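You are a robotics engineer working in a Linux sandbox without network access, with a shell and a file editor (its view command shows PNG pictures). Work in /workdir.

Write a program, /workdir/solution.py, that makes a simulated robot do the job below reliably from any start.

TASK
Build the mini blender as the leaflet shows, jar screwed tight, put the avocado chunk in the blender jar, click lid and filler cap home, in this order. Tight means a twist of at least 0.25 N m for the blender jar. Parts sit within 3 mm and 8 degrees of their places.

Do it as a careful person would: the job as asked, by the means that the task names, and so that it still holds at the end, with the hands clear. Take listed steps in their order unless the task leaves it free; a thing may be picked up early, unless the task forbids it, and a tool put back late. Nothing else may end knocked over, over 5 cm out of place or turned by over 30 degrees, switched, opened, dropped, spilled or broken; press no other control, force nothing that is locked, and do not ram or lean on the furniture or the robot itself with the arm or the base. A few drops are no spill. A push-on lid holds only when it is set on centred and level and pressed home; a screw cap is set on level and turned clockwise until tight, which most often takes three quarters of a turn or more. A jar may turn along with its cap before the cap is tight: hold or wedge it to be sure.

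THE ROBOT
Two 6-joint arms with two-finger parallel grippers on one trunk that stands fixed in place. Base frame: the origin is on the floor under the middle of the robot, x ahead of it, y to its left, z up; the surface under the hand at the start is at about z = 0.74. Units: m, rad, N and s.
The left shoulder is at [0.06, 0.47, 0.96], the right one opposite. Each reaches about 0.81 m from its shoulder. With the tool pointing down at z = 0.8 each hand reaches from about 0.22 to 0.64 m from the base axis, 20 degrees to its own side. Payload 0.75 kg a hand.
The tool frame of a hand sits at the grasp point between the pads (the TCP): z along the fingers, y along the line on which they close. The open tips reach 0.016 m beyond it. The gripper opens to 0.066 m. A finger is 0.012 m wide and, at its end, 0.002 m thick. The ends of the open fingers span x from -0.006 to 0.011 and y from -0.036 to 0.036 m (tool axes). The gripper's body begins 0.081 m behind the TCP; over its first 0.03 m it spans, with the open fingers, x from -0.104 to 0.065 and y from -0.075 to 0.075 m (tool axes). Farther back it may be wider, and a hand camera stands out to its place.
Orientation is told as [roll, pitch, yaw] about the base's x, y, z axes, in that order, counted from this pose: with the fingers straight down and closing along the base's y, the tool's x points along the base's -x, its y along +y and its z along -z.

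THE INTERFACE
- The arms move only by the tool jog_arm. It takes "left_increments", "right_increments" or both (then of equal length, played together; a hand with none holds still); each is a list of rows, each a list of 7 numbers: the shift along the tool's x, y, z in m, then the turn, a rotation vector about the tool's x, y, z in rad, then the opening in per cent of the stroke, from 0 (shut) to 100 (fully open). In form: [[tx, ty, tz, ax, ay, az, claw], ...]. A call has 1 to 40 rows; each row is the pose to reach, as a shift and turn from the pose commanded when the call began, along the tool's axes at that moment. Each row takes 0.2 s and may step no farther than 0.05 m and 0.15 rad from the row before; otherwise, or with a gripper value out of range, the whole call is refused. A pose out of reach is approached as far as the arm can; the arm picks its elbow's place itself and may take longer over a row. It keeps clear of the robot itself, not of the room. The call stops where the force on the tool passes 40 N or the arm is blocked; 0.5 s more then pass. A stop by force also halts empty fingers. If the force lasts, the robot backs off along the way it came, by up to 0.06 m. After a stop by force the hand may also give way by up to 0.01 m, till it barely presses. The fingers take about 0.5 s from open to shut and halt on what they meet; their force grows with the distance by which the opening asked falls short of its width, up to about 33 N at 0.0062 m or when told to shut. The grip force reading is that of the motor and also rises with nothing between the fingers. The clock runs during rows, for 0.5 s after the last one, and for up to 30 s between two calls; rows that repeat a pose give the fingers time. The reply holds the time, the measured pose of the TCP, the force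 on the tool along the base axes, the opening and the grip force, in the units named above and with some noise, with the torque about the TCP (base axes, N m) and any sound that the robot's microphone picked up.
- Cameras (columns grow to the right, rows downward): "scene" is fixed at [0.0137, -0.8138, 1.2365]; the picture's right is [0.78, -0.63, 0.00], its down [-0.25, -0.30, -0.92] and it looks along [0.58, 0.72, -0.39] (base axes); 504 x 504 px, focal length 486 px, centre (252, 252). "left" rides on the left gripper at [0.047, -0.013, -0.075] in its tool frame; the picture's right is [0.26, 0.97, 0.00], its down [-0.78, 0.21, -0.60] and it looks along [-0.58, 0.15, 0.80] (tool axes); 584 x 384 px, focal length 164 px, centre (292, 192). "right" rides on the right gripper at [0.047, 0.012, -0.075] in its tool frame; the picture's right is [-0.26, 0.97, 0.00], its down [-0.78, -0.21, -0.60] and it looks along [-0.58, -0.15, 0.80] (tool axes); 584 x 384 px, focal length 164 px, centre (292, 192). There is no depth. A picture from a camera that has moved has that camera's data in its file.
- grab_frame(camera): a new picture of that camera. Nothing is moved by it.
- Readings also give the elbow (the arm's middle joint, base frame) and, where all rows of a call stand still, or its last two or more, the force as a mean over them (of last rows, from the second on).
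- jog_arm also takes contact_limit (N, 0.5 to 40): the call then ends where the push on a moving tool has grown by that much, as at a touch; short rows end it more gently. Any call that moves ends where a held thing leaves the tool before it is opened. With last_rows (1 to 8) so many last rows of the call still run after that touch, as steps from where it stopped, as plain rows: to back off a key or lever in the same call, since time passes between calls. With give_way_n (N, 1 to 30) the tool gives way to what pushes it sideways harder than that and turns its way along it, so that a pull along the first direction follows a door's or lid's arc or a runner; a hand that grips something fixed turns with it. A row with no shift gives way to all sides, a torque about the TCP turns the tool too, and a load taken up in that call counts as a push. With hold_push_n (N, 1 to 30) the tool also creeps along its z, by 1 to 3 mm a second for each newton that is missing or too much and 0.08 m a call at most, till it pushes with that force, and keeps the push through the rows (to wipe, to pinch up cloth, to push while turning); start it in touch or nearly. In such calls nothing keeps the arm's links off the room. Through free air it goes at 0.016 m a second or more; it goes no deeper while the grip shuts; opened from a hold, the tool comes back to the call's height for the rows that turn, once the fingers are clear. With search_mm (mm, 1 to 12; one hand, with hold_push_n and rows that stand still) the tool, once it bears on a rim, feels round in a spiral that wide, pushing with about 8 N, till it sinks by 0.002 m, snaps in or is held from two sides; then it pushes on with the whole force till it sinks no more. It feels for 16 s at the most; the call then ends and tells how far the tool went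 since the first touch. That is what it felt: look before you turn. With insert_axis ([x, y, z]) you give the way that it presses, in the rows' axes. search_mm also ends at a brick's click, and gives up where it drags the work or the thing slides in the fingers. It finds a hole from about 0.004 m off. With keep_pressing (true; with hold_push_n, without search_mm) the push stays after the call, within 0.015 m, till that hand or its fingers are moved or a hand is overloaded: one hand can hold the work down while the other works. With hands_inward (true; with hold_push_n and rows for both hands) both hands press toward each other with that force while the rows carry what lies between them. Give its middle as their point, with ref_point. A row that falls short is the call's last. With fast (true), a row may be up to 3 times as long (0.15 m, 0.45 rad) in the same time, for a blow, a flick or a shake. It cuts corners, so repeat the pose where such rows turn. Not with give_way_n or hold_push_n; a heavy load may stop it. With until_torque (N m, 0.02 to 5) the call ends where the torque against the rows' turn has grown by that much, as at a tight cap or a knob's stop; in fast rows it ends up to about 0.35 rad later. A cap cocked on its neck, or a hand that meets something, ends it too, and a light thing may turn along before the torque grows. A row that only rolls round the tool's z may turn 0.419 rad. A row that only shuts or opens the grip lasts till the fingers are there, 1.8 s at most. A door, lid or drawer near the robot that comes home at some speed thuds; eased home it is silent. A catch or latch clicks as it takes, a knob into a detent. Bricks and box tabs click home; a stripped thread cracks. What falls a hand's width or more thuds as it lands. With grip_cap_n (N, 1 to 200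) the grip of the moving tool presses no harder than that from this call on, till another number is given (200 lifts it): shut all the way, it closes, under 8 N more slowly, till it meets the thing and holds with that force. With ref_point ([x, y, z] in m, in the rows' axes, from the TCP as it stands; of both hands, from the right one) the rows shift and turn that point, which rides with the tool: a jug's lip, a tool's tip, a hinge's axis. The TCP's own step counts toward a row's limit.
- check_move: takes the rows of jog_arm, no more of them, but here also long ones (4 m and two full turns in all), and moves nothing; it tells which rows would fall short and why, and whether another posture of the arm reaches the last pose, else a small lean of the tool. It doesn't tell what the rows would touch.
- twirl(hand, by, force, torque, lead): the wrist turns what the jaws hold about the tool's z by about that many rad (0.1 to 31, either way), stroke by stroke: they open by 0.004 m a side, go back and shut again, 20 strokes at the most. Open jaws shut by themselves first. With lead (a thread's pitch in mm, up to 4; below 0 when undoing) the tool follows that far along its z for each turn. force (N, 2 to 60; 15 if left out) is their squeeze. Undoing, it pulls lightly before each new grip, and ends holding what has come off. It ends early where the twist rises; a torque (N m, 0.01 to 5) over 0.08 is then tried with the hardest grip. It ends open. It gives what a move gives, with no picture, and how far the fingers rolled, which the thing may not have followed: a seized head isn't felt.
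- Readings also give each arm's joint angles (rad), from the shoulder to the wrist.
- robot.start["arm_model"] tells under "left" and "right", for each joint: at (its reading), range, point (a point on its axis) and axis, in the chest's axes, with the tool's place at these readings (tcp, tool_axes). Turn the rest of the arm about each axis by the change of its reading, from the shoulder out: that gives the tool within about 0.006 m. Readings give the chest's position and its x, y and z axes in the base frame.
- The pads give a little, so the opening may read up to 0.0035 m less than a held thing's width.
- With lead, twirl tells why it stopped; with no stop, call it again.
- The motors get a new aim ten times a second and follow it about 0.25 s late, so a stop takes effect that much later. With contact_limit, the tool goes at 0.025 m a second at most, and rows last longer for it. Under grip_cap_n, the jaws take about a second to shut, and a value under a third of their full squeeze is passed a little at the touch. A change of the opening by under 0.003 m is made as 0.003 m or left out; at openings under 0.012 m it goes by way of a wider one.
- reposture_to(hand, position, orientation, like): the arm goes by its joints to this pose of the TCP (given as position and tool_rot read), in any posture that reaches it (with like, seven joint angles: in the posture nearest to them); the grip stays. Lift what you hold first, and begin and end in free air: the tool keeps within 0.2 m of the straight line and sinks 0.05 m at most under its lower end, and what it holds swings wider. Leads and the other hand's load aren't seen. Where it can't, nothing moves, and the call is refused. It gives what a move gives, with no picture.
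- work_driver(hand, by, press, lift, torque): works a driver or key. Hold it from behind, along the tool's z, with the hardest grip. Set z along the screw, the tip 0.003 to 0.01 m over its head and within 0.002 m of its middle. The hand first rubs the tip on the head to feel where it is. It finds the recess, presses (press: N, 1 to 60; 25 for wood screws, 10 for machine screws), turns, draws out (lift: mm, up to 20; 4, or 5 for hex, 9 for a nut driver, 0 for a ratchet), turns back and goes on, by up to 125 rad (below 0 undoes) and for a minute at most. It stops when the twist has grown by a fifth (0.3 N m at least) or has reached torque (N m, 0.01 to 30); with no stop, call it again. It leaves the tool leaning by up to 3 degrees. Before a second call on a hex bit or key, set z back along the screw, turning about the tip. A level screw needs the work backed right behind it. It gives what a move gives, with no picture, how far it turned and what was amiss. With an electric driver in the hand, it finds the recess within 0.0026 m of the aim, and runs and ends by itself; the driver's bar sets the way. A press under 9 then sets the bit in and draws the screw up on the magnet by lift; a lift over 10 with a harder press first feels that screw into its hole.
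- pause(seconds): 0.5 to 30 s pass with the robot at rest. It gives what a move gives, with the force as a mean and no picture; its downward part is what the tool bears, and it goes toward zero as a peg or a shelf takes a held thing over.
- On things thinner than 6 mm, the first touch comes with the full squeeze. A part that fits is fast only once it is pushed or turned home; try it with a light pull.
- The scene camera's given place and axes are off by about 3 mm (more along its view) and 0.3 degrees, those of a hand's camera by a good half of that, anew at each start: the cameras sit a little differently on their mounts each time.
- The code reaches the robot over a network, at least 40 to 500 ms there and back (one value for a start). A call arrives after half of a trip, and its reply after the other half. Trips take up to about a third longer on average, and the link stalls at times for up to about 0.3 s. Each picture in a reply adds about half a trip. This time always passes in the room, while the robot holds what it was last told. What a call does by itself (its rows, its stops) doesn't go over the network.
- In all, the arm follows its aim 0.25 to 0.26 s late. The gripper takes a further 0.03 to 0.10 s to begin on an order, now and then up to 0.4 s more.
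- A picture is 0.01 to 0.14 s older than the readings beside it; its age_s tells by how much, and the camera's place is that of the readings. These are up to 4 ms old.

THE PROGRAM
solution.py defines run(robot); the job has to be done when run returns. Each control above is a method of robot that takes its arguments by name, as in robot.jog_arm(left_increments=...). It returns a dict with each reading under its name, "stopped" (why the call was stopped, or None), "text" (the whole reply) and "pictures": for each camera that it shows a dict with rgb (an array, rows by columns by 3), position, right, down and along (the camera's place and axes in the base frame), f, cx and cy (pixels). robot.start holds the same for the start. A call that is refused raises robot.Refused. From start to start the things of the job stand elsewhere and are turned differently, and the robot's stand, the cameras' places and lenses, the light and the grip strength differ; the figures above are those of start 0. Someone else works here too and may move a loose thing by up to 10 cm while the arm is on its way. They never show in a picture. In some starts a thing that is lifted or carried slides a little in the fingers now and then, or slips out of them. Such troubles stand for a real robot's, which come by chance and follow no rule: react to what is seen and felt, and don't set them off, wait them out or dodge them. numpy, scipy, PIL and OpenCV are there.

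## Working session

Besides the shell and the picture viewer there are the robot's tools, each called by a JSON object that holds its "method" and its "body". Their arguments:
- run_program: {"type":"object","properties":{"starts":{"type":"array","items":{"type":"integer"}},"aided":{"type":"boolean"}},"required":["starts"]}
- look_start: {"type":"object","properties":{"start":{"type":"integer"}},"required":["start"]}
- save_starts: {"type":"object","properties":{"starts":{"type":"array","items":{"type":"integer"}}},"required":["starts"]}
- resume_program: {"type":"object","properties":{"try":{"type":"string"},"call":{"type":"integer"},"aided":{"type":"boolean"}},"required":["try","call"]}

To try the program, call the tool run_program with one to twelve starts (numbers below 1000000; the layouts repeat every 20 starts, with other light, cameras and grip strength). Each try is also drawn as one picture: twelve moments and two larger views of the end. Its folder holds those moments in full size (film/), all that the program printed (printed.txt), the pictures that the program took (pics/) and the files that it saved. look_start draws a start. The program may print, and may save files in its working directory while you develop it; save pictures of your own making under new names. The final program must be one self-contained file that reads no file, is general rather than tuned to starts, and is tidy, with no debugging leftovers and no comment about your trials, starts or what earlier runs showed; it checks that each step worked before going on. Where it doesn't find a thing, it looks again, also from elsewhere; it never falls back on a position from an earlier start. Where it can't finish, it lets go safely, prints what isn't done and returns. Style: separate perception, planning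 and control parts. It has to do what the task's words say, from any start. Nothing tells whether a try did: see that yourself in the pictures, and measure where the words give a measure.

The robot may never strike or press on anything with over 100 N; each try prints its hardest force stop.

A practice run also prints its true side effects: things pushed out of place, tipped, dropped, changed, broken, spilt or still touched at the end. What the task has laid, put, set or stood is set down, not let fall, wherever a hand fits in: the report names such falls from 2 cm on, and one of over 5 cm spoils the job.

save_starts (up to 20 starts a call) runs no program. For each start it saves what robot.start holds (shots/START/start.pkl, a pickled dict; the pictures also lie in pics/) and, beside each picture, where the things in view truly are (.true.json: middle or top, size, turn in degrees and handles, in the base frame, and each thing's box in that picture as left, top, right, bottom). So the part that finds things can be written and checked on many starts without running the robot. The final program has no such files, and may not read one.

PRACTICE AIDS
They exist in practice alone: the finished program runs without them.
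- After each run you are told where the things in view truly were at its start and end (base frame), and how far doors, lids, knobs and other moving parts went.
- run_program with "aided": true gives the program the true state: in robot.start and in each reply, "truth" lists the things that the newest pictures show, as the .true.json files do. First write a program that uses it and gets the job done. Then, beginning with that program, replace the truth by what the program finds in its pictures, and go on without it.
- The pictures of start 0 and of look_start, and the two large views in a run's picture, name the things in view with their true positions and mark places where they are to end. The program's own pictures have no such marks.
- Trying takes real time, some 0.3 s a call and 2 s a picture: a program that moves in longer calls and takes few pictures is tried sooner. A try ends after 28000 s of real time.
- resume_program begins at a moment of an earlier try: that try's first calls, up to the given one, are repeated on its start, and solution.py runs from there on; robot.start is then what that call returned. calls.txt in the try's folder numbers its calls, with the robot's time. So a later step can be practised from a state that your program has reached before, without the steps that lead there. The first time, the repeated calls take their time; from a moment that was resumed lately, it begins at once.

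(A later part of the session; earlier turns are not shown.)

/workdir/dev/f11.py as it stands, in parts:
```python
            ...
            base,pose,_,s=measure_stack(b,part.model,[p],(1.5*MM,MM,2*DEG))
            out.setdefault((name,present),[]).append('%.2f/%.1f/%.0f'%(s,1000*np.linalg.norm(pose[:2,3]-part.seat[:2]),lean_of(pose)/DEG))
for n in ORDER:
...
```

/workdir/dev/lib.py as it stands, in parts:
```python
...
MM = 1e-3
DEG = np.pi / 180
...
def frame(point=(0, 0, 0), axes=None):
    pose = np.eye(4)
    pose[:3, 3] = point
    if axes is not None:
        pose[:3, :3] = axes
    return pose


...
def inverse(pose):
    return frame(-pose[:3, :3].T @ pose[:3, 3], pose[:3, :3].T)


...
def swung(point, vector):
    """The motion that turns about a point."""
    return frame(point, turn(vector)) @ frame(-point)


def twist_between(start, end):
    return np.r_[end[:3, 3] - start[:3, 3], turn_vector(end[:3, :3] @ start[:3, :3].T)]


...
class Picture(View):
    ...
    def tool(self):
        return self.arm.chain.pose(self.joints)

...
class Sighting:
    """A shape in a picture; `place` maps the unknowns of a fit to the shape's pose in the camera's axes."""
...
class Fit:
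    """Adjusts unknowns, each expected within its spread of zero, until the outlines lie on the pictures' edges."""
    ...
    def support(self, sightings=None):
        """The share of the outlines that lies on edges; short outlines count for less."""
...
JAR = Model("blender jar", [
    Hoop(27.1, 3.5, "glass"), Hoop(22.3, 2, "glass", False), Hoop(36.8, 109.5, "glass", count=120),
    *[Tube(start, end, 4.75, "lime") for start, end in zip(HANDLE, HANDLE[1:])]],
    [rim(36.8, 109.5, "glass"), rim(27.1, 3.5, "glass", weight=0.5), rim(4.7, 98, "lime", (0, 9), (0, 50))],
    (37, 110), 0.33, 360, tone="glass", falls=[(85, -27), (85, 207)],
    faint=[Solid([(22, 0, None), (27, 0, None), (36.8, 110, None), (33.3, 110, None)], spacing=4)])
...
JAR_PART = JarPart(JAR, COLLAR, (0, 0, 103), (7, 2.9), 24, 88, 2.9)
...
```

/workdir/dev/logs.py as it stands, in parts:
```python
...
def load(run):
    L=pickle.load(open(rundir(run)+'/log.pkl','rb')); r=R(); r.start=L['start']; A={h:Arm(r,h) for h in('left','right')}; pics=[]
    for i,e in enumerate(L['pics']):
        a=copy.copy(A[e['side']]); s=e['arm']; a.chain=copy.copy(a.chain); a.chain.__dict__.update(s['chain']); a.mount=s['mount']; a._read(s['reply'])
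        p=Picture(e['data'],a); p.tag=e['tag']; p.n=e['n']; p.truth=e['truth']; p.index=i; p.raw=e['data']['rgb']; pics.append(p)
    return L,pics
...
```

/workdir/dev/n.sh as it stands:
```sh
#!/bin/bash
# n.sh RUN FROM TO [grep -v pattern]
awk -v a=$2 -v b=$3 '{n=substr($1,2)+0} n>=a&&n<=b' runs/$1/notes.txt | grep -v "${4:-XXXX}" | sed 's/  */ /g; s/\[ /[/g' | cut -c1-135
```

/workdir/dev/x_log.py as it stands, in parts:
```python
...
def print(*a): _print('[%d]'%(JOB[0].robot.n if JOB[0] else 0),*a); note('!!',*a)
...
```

```bash
cd /workdir; python3 dev/js.py 042; dev/n.sh 042_start42 335 460 "cand" | head -70
```

```text
042_42 r t5 r5 C[1.5 0.1] P[-1.1 -3.1] C[0.5 -0. ] s[-3. 2.] F[3. -0.4 11.5] J[2.4 -2.2] s[-2.5 4. ] F[2. 0.4 8.3] J[3.4 -0.4] s[-2.5 4. ] F[3.7 0.1 8.9] J[3.1 -0.7] s[-2. 3.] F[0.3 -2. 8.1] J[2.7 -0.7] s[-2. 4.] F[2. 0.3 8.2] J[3.2 -0.6] s[-2.5 4. ] F[3.2 -0.9 8.6] J[2.4 -0.8] s[-3. 5.] F[3.5 0.7 8.8] J[2.7 -1.2] s[-3. 5.] F[4.7 1.2 8.5] J[3.9 0.3] s[-4.5 6. ] F[1.5 -2. 18.7] J[4.7 -0.9] s[-2. 5.] F[2. -2. 19.4] J[3.2 0.1] s[-1.5 6. ] F[1.6 -0.2 18.8] J[3.8 0.9] !! !! !! !! !!
042_44 r t5 r4 C[0.4 0.3] P[3.3 1.2] C[-0.7 -0.6] T[1.8 1.2 0.1] J[2.8 2.9]
042_45 r t13 r3 C[-1.9 -0.2] P[-0.7 1.1] C[-0.3 -0. ] T[1.5 0.3 -0.4] J[-1.1 1.3]
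042_47 r t5 r4 C[-0.3 -3.9] P[-1. -3.4] C[-1.9 -2.5] T[0.3 2.2 1.5] J[-0.7 -1.1]
042_49 r t5 r4 C[1.7 -0.8] P[2.9 0. ] C[0.9 -0.8] s[-1.5 1. ] T[1.5 -0.6 1.1] J[2.1 -1.3]
042_50 r t25 r3 C[-1.1 1.5] P[-0.6 4.5] C[-2.7 1. ] s[1.5 -1. ] T[-0.9 2.5 1.2] J[-2.2 5. ]
042_51 r t5 r4 C[0.9 -1.3] P[3.3 -0. ] C[0.5 -1.5] s[-1.5 1. ] T[1.6 0.2 0.3] J[1.5 0.2]
042_68 r t5 r-6 C[2.9 0.6] P[3.3 0.7] C[2.4 0.8] T[1.2 0.6 0.9] J[2.5 2.1]
[340] stack #47 beater 0.70 0.57 [0.1 -0. 0.3] on [0.8 -0.7 105.6] err [0.3 0.9 2.4] 1 tilt 1/0
[340] ===== Fit the blender jar t=582
[340] plan right tilt 5 roll 5 room 12 [30.]
[344] stack #48 jar collar 0.65 0.48 [-0. 1. -1.3] on [1.6 -0.3 71.9] err [1.5 0.1 0.9] -4 tilt 0/0
[344] plan right tilt 5 roll 5 room 12 [30.]
[347] see #49 blender jar 0.87 [0.6 0.5 0.1] err [0.9 1.8 0.6] 1 tilt 1/0
[359] glide [-0.9 -0.4 -0.2] F2 w24.5
[363] pinched #51 0.54 [5.3 -5. 1.1 2.5 2.3 -3.6] err [-1.1 -3.1 8.6] 1 tilt 3/3
[369] stack #52 jar collar 0.63 0.47 [0. 0.1 0.2] on [0.9 -0.6 72. ] err [0.5 -0. 1.2] -3 tilt 0/0
[373] glide [2.4 -0.6 13.8] F12 w2.5
[375] slide #53 [-3. 2.] w2.5 err [2.4 -2.2 8.1] -0 tilt 0/1
[375] entered False [3. -0.4 11.5] err [2.4 -2.2 8.1] -0 tilt 0/1
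[383] glide [1.6 0.5 10.5] F7 w2.5
[385] slide #54 [-2.5 4. ] w2.5 err [3.4 -0.4 8.9] -0 tilt 1/1
[385] entered False [2. 0.4 8.3] err [3.4 -0.4 8.9] -0 tilt 1/1
[389] glide [2. -1. 11.] F9 w2.5
[391] slide #55 [-2.5 4. ] w2.5 err [3.1 -0.7 8.5] -0 tilt 0/2
[391] entered False [3.7 0.1 8.9] err [3.1 -0.7 8.5] -0 tilt 0/2
[399] glide [1.2 -0.3 10.1] F8 w2.5
[401] slide #56 [-2. 3.] w2.5 err [2.7 -0.7 8.6] -1 tilt 1/0
[401] entered False [0.3 -2. 8.1] err [2.7 -0.7 8.6] -1 tilt 1/0
[409] glide [3.2 -0.2 10.3] F8 w2.5
[411] slide #57 [-2. 4.] w2.5 err [3.2 -0.6 8.7] -1 tilt 1/1
[411] entered False [2. 0.3 8.2] err [3.2 -0.6 8.7] -1 tilt 1/1
[416] glide [1.3 0. 10.6] F11 w2.5
[418] slide #58 [-2.5 4. ] w2.5 err [2.4 -0.8 8.2] -1 tilt 0/2
[418] entered False [3.2 -0.9 8.6] err [2.4 -0.8 8.2] -1 tilt 0/2
[423] glide [3.5 -2. 10.6] F12 w2.4
[425] slide #59 [-3. 5.] w2.5 err [2.7 -1.2 8.4] -1 tilt 0/2
[425] entered False [3.5 0.7 8.8] err [2.7 -1.2 8.4] -1 tilt 0/2
[433] glide [1.5 0.9 10.6] F7 w2.4
[435] slide #60 [-3. 5.] w2.5 err [3.9 0.3 8.1] -1 tilt 1/2
[435] entered False [4.7 1.2 8.5] err [3.9 0.3 8.1] -1 tilt 1/2
[440] glide [2.5 0. 21.9] F6 w2.5
[443] slide #61 [-4.5 6. ] w2.6 err [4.7 -0.9 7.3] -2 tilt 1/2
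[443] entered False [1.5 -2. 18.7] err [4.7 -0.9 7.3] -2 tilt 1/2
[445] glide [1.4 0.9 21.5] F8 w2.4
[447] slide #62 [-2. 5.] w2.4 err [3.2 0.1 8.9] -1 tilt 0/3
[447] entered False [2. -2. 19.4] err [3.2 0.1 8.9] -1 tilt 0/3
[451] glide [0.9 -0.1 21. ] F6 w2.4
[453] slide #63 [-1.5 6. ] w2.4 err [3.8 0.9 9.4] -2 tilt 1/3
[453] entered False [1.6 -0.2 18.8] err [3.8 0.9 9.4] -2 tilt 1/3
[453] !! Fit the blender jar: it does not go in.
[458] glide [13.1 -1.4 38.6] F30 w2.7
```

```bash
cd /workdir && dev/n.sh 042_start50 555 582 "cand" | head -20; echo; dev/n.sh 042_start51 480 640 "cand\|glide" | head -50
```

```text
[555] glide [1.1 1.1 2.9] F7 w53.9
[557] press 20 z 213.0 F22
[563] stack #65 jar lid 0.58 0.71 [0.1 0.4 -0.9] on [-0.3 0.4 200.7] err [-0.9 2.6 -1.7] tilt 0/0
[563] ===== Fit the filler cap t=972
[563] plan right tilt 33 roll -20 room 12 [30.]
[563] !! Fit the filler cap: a pose is out of reach.
[565] FIND filler cap
[573] sift #68 filler cap L0/1.00 L175/0.46 L178/0.47 L93/0.45 err [-1.1 2. -0.8] tilt 0/0
[579] sift #71 filler cap L0/0.99 L0/0.99 L0/0.99 L0/0.99 err [-1. 2. -0.5] tilt 0/0
[579] plan right tilt 33 roll -20 room 12 [30.]
[579] !! Fit the filler cap: a pose is out of reach.
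[581] FIND filler cap

[494] stack #59 blender jar 0.58 0.55 [0.3 0.3 0.5] on [0.6 -0.1 98.1] err [2.7 -0.4 1.6] -2 tilt 0/0
[508] MOVED avocado chunk [0.365, -0.014, 0.928] -> [0.356, -0.008, 0.872] yaw 57.0 65.0 tilt 44
[513] stack #60 blender jar 0.56 0.50 [-0. -0.3 -0.2] on [0.8 -0.6 98. ] err [2.9 -1.1 1.2] 1 tilt 0/0
[513] green 0.65
[513] ===== Fit the jar lid t=840
[513] plan right tilt 6 roll 0 room 12 [30.]
[517] see #61 jar lid 0.88 [0.4 -0.2 0.7] err [1.4 -0.5 0.2] tilt 0/0
[535] stack #63 blender jar 0.52 0.35 [-0.5 0.2 -0.6] on [0.1 -0.1 98.1] err [1.9 -0.4 0.7] -2 tilt 0/0
[537] stack #64 blender jar 0.76 0.67 [0.4 -0.3 -0.1] on [0.8 -0.5 98.1] err [2.7 -1.1 0.7] 1 tilt 0/0
[539] stack #65 blender jar 0.52 0.39 [-0.3 0.2 -0. ] on [-0. 0.1 98.1] err [1.7 -0.3 0.6] -1 tilt 0/0
[539] !! Fit the jar lid: the blender jar does not show.
[554] FIND jar lid
[562] sift #68 jar lid L1/0.91 err [1.8 -0. 0.5] tilt 1/0
[568] sift #71 jar lid L0/0.88 L0/0.87 err [1.8 -0.1 0. ] tilt 0/0
[568] plan right tilt 6 roll -0 room 12 [30.]
[571] see #72 jar lid 0.90 [0.1 -0.2 0.3] err [1.8 -0.3 0.4] tilt 1/0
[588] stack #74 blender jar 0.75 0.68 [0.3 -0.1 -0.1] on [0.6 -0.6 98.1] err [2.5 -1.2 0.6] 1 tilt 0/0
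[590] stack #75 blender jar 0.53 0.37 [-0.5 0.3 0.1] on [0.1 0.1 98.1] err [1.7 -0.1 0.6] -1 tilt 0/0
[592] stack #76 blender jar 0.76 0.67 [0.3 -0.2 -0. ] on [0.7 -0.6 98.1] err [2.3 -1.1 0.6] 1 tilt 0/0
[592] !! Fit the jar lid: the blender jar does not show.
[607] FIND jar lid
[615] sift #79 jar lid L1/0.89 err [1.5 0. 0.3] tilt 1/0
[621] sift #82 jar lid L0/0.88 L0/0.87 err [1.5 0.1 0.1] tilt 0/0
[621] plan right tilt 6 roll -0 room 12 [30.]
[624] see #83 jar lid 0.86 [-0. -0.3 0.4] err [1.5 -0.2 0.4] tilt 1/0
```

```bash
cd /workdir && python3 dev/logs.py 042_start42 50,51,52,54 "(92,0,492,330)"
```

```text
(no output)
```

View /tmp/a.png

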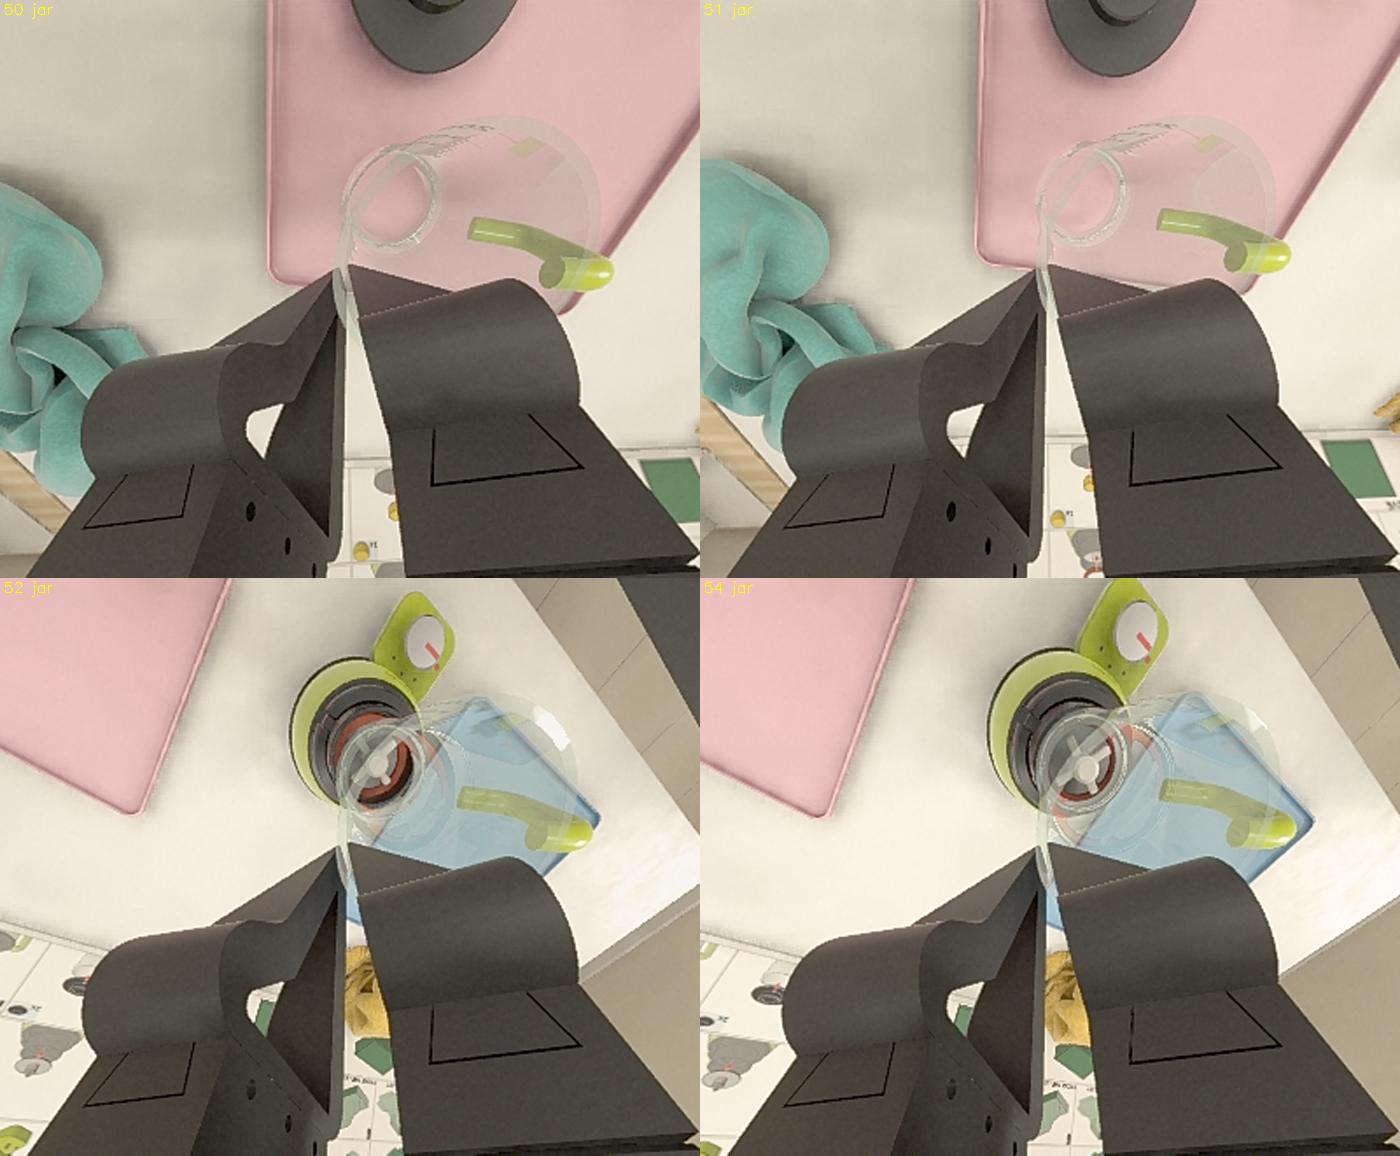

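```bash
cd /workdir/dev && cat > f16.py <<'EOF'
from logs import *
import time
def fitp(model,grip,pinch,picture,zs,reaches=(6,4,2.5,1.5)):
    def pose(values): return swung(pinch, values[3:]) @ grip @ frame(values[:3])
    view = inverse(picture.arm.mount)
    s = Sighting(picture, model.shape, lambda values: view @ pose(values), jitter=(0.1 * MM, 0.02 * DEG))
    fit = Fit([s], (MM, MM, zs, 2 * DEG, 2 * DEG, 2 * DEG),reaches)
    return pose(fit.values), fit.support()
for run in sys.argv[1:]:
    L,pics=load(run); g0=None; held=[]
    for k,(p,e) in enumerate(zip(pics,L['pics'])):
        if p.tag!='jar' or not e['hold'] or e['hold'][0]!='blender jar': g0=None; continue
        if g0 is None: g0=e['hold'][1]; p0=pics[k-1]; z0=(p0.tool@g0)[2,3]-p0.truth['blender jar']['centre'][2]; cnt=0
        cnt+=1
        if cnt>4: continue
        tz=(p.tool@g0)[2,3]-p.truth['blender jar']['centre'][2]-z0
        res=[]
        for sink in (0,4,8,12):
            for sw in (-5,0,5):
                g=swung(JAR_PART.pinch,(0,sw*DEG,0))@g0@frame((0,0,-sink*MM))
                G,s=fitp(JAR,g,JAR_PART.pinch,p,1.5*MM); res.append((s,G))
        res.sort(key=lambda r:-r[0]); s,G=res[0]
        sk=lambda G:-1000*((p.tool@G)[2,3]-(p.tool@g0)[2,3])
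        print(run[-2:],'#%d'%p.index,'true sink %.1f'%(1000*tz),'best %.2f sink %.1f'%(s,sk(G)),twist_between(g0,G)/np.repeat((MM,DEG),3),'others',' '.join('%.2f/%.1f'%(a,sk(b)) for a,b in res[2:9:3]))
EOF
python3 f16.py 042_start42 041_start48 041_start40 042_start44 042_start45 042_start47 042_start49 042_start50 042_start51 042_start68 041_start46 041_start56
```

```text
42 #51 true sink 9.0 best 0.77 sink 9.6 [ 2.9 -4.   9.3  2.3  1.4 -3.7] others 0.77/9.1 0.76/9.4 0.27/6.8
42 #52 true sink 9.5 best 0.49 sink 8.1 [ 0.8 -1.7  8.   0.4 -0.1 -4.4] others 0.34/4.9 0.32/-0.1 0.28/6.1
42 #53 true sink 8.9 best 0.49 sink 7.5 [ 2.5  0.2  7.4 -0.5  0.8 -4.5] others 0.44/7.1 0.41/11.3 0.29/5.9
42 #54 true sink 9.8 best 0.52 sink 8.2 [11.4 -4.4  7.1  2.   5.6 -3.2] others 0.47/10.8 0.30/12.8 0.28/8.3
48 #51 true sink 1.3 best 0.70 sink 1.2 [-0.4 -3.2  0.9  1.8  0.1  0.6] others 0.70/1.2 0.68/1.9 0.49/6.1
48 #52 true sink 3.8 best 0.54 sink 0.4 [ 1.5 -4.9 -0.1  2.5  1.   0.9] others 0.40/13.0 0.36/1.6 0.32/12.7
48 #53 true sink 2.9 best 0.48 sink -0.0 [-0.1 -1.2 -0.2  0.4  0.1  0.3] others 0.39/0.1 0.34/10.3 0.32/8.4
48 #54 true sink 2.3 best 0.57 sink -0.4 [ 1.6 -1.1 -0.6  0.4  1.   0.4] others 0.41/7.1 0.35/12.7 0.31/3.7
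40 #51 true sink 1.4 best 0.76 sink 1.4 [-0.1 -2.3  1.3  1.7 -0.1 -1.6] others 0.75/1.4 0.74/1.7 0.72/2.1
40 #52 true sink 4.2 best 0.53 sink 3.3 [ 7.5 -3.9  2.9  2.3  3.8 -3.1] others 0.46/5.7 0.36/3.1 0.26/-0.9
40 #62 true sink 1.5 best 0.76 sink 1.4 [-0.1 -3.   1.1  1.7  0.2  1. ] others 0.75/1.3 0.75/0.9 0.72/2.0
40 #63 true sink 3.0 best 0.49 sink 1.8 [-0.9 -2.2  1.6  1.4 -0.1  1. ] others 0.45/0.7 0.38/4.3 0.30/6.2
40 #64 true sink 2.2 best 0.55 sink 0.4 [-0.2 -1.5  0.3  0.5  0.1  0.9] others 0.53/1.1 0.42/5.4 0.33/9.6
44 #51 true sink 2.2 best 0.76 sink 2.1 [-0.2 -3.3  1.8  2.   0.1  0. ] others 0.74/1.7 0.73/1.8 0.62/4.5
44 #52 true sink 2.7 best 0.44 sink 9.7 [ 2.3 -7.6  8.9  3.9  1.6  0.5] others 0.39/10.2 0.38/5.2 0.32/1.4
44 #53 true sink 2.2 best 0.48 sink 0.9 [ 0.7 -1.6  0.7  0.9  0.6 -0.1] others 0.47/0.2 0.41/6.3 0.38/11.4
45 #51 true sink 1.0 best 0.56 sink 1.0 [-1.  -1.3  1.2  1.6  0.1  1.9] others 0.55/0.8 0.47/2.1 0.34/11.1
45 #52 true sink 0.4 best 0.29 sink 0.2 [-0.6 -1.5  0.2  1.6  0.2  1.6] others 0.27/0.5 0.24/6.5 0.22/4.4
45 #53 true sink 0.2 best 0.43 sink -1.4 [-1.2 -1.  -1.3  1.1 -0.2  2.2] others 0.34/2.0 0.29/11.4 0.18/11.7
47 #51 true sink 2.4 best 0.78 sink 1.7 [-0.8 -2.9  1.5  1.6 -0.1  1.1] others 0.76/2.1 0.75/2.1 0.48/8.1
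47 #52 true sink 4.1 best 0.41 sink 3.8 [-3.8  0.9  3.8 -0.2 -1.8  1.1] others 0.37/13.3 0.34/1.7 0.25/1.7
47 #53 true sink 3.4 best 0.52 sink -0.3 [ 2.7 -3.5 -0.8  1.1  1.5  1.6] others 0.37/0.8 0.33/11.6 0.29/11.5
49 #58 true sink 1.2 best 0.74 sink 1.9 [ 0.1 -2.5  1.7  1.4  0.  -0.8] others 0.72/1.6 0.70/1.3 0.60/3.5
49 #59 true sink 3.1 best 0.41 sink 0.2 [ 0.6 -3.5 -0.2  1.8  0.2 -1.2] others 0.32/-0.4 0.29/3.6 0.28/7.3
49 #60 true sink 2.1 best 0.47 sink -1.1 [ 0.8 -0.9 -1.2  0.3  0.3 -1.9] others 0.44/1.6 0.41/5.4 0.36/10.9
50 #51 true sink 0.7 best 0.55 sink -0.6 [-2.   0.9  0.3  0.3 -0.7  2.9] others 0.50/0.9 0.32/6.3 0.25/0.3
50 #52 true sink -0.6 best 0.33 sink -1.1 [ 9.1 -0.5 -5.2 -0.5  6.   0.4] others 0.27/12.7 0.22/8.5 0.20/-0.1
50 #53 true sink -0.5 best 0.35 sink 0.3 [-0.4 -0.9  0.4  1.5  0.1  2.7] others 0.24/0.5 0.21/1.1 0.19/11.9
51 #51 true sink 0.8 best 0.75 sink 0.6 [ 0.  -0.6  0.5  1.  -0.3 -0.5] others 0.73/0.6 0.72/0.8 0.47/5.5
51 #52 true sink 2.1 best 0.51 sink 0.1 [ 0.2 -0.8 -0.   0.8 -0.3 -0.8] others 0.39/11.5 0.37/7.7 0.35/8.8
51 #53 true sink 1.0 best 0.53 sink -1.3 [ 1.3  1.1 -1.2 -0.6  0.3 -1.7] others 0.44/5.3 0.34/8.9 0.26/-1.1
68 #51 true sink 0.6 best 0.76 sink 1.4 [-0.9 -2.1  1.2  1.6  0.1  2.4] others 0.75/0.7 0.74/0.7 0.40/9.3
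68 #52 true sink 2.1 best 0.43 sink 0.6 [-0.3 -2.6  0.3  1.5  0.3  2.5] others 0.34/2.0 0.29/1.1 0.27/2.4
68 #53 true sink 1.4 best 0.48 sink -0.6 [ 2.5 -2.9 -1.1  1.5  1.8  3.2] others 0.31/7.1 0.27/11.6 0.24/11.9
46 #58 true sink -0.1 best 0.52 sink 0.2 [-0.7  0.9  0.7 -0.8 -0.   1.7] others 0.39/4.0 0.34/11.6 0.32/2.8
46 #59 true sink 1.2 best 0.45 sink -0.0 [ 2.4  0.  -1.2  0.   2.1  2.1] others 0.34/7.9 0.33/13.9 0.27/4.1
46 #60 true sink 0.9 best 0.47 sink 0.3 [ 0.  -0.8  0.3 -0.2  0.7  0.6] others 0.37/0.7 0.33/3.0 0.27/8.1
56 #51 true sink 0.3 best 0.60 sink 0.8 [-0.7 -0.3  0.9  0.6 -0.   1.7] others 0.59/0.8 0.46/1.3 0.37/12.2
56 #52 true sink 0.4 best 0.37 sink 4.9 [ 6.9 -3.2  3.3  2.3  3.9  2.2] others 0.34/4.2 0.31/13.6 0.29/-0.1
56 #53 true sink 0.0 best 0.56 sink -2.1 [-1.4 -1.3 -1.9  0.7 -0.7  1.5] others 0.44/1.9 0.34/8.0 0.26/3.1
```

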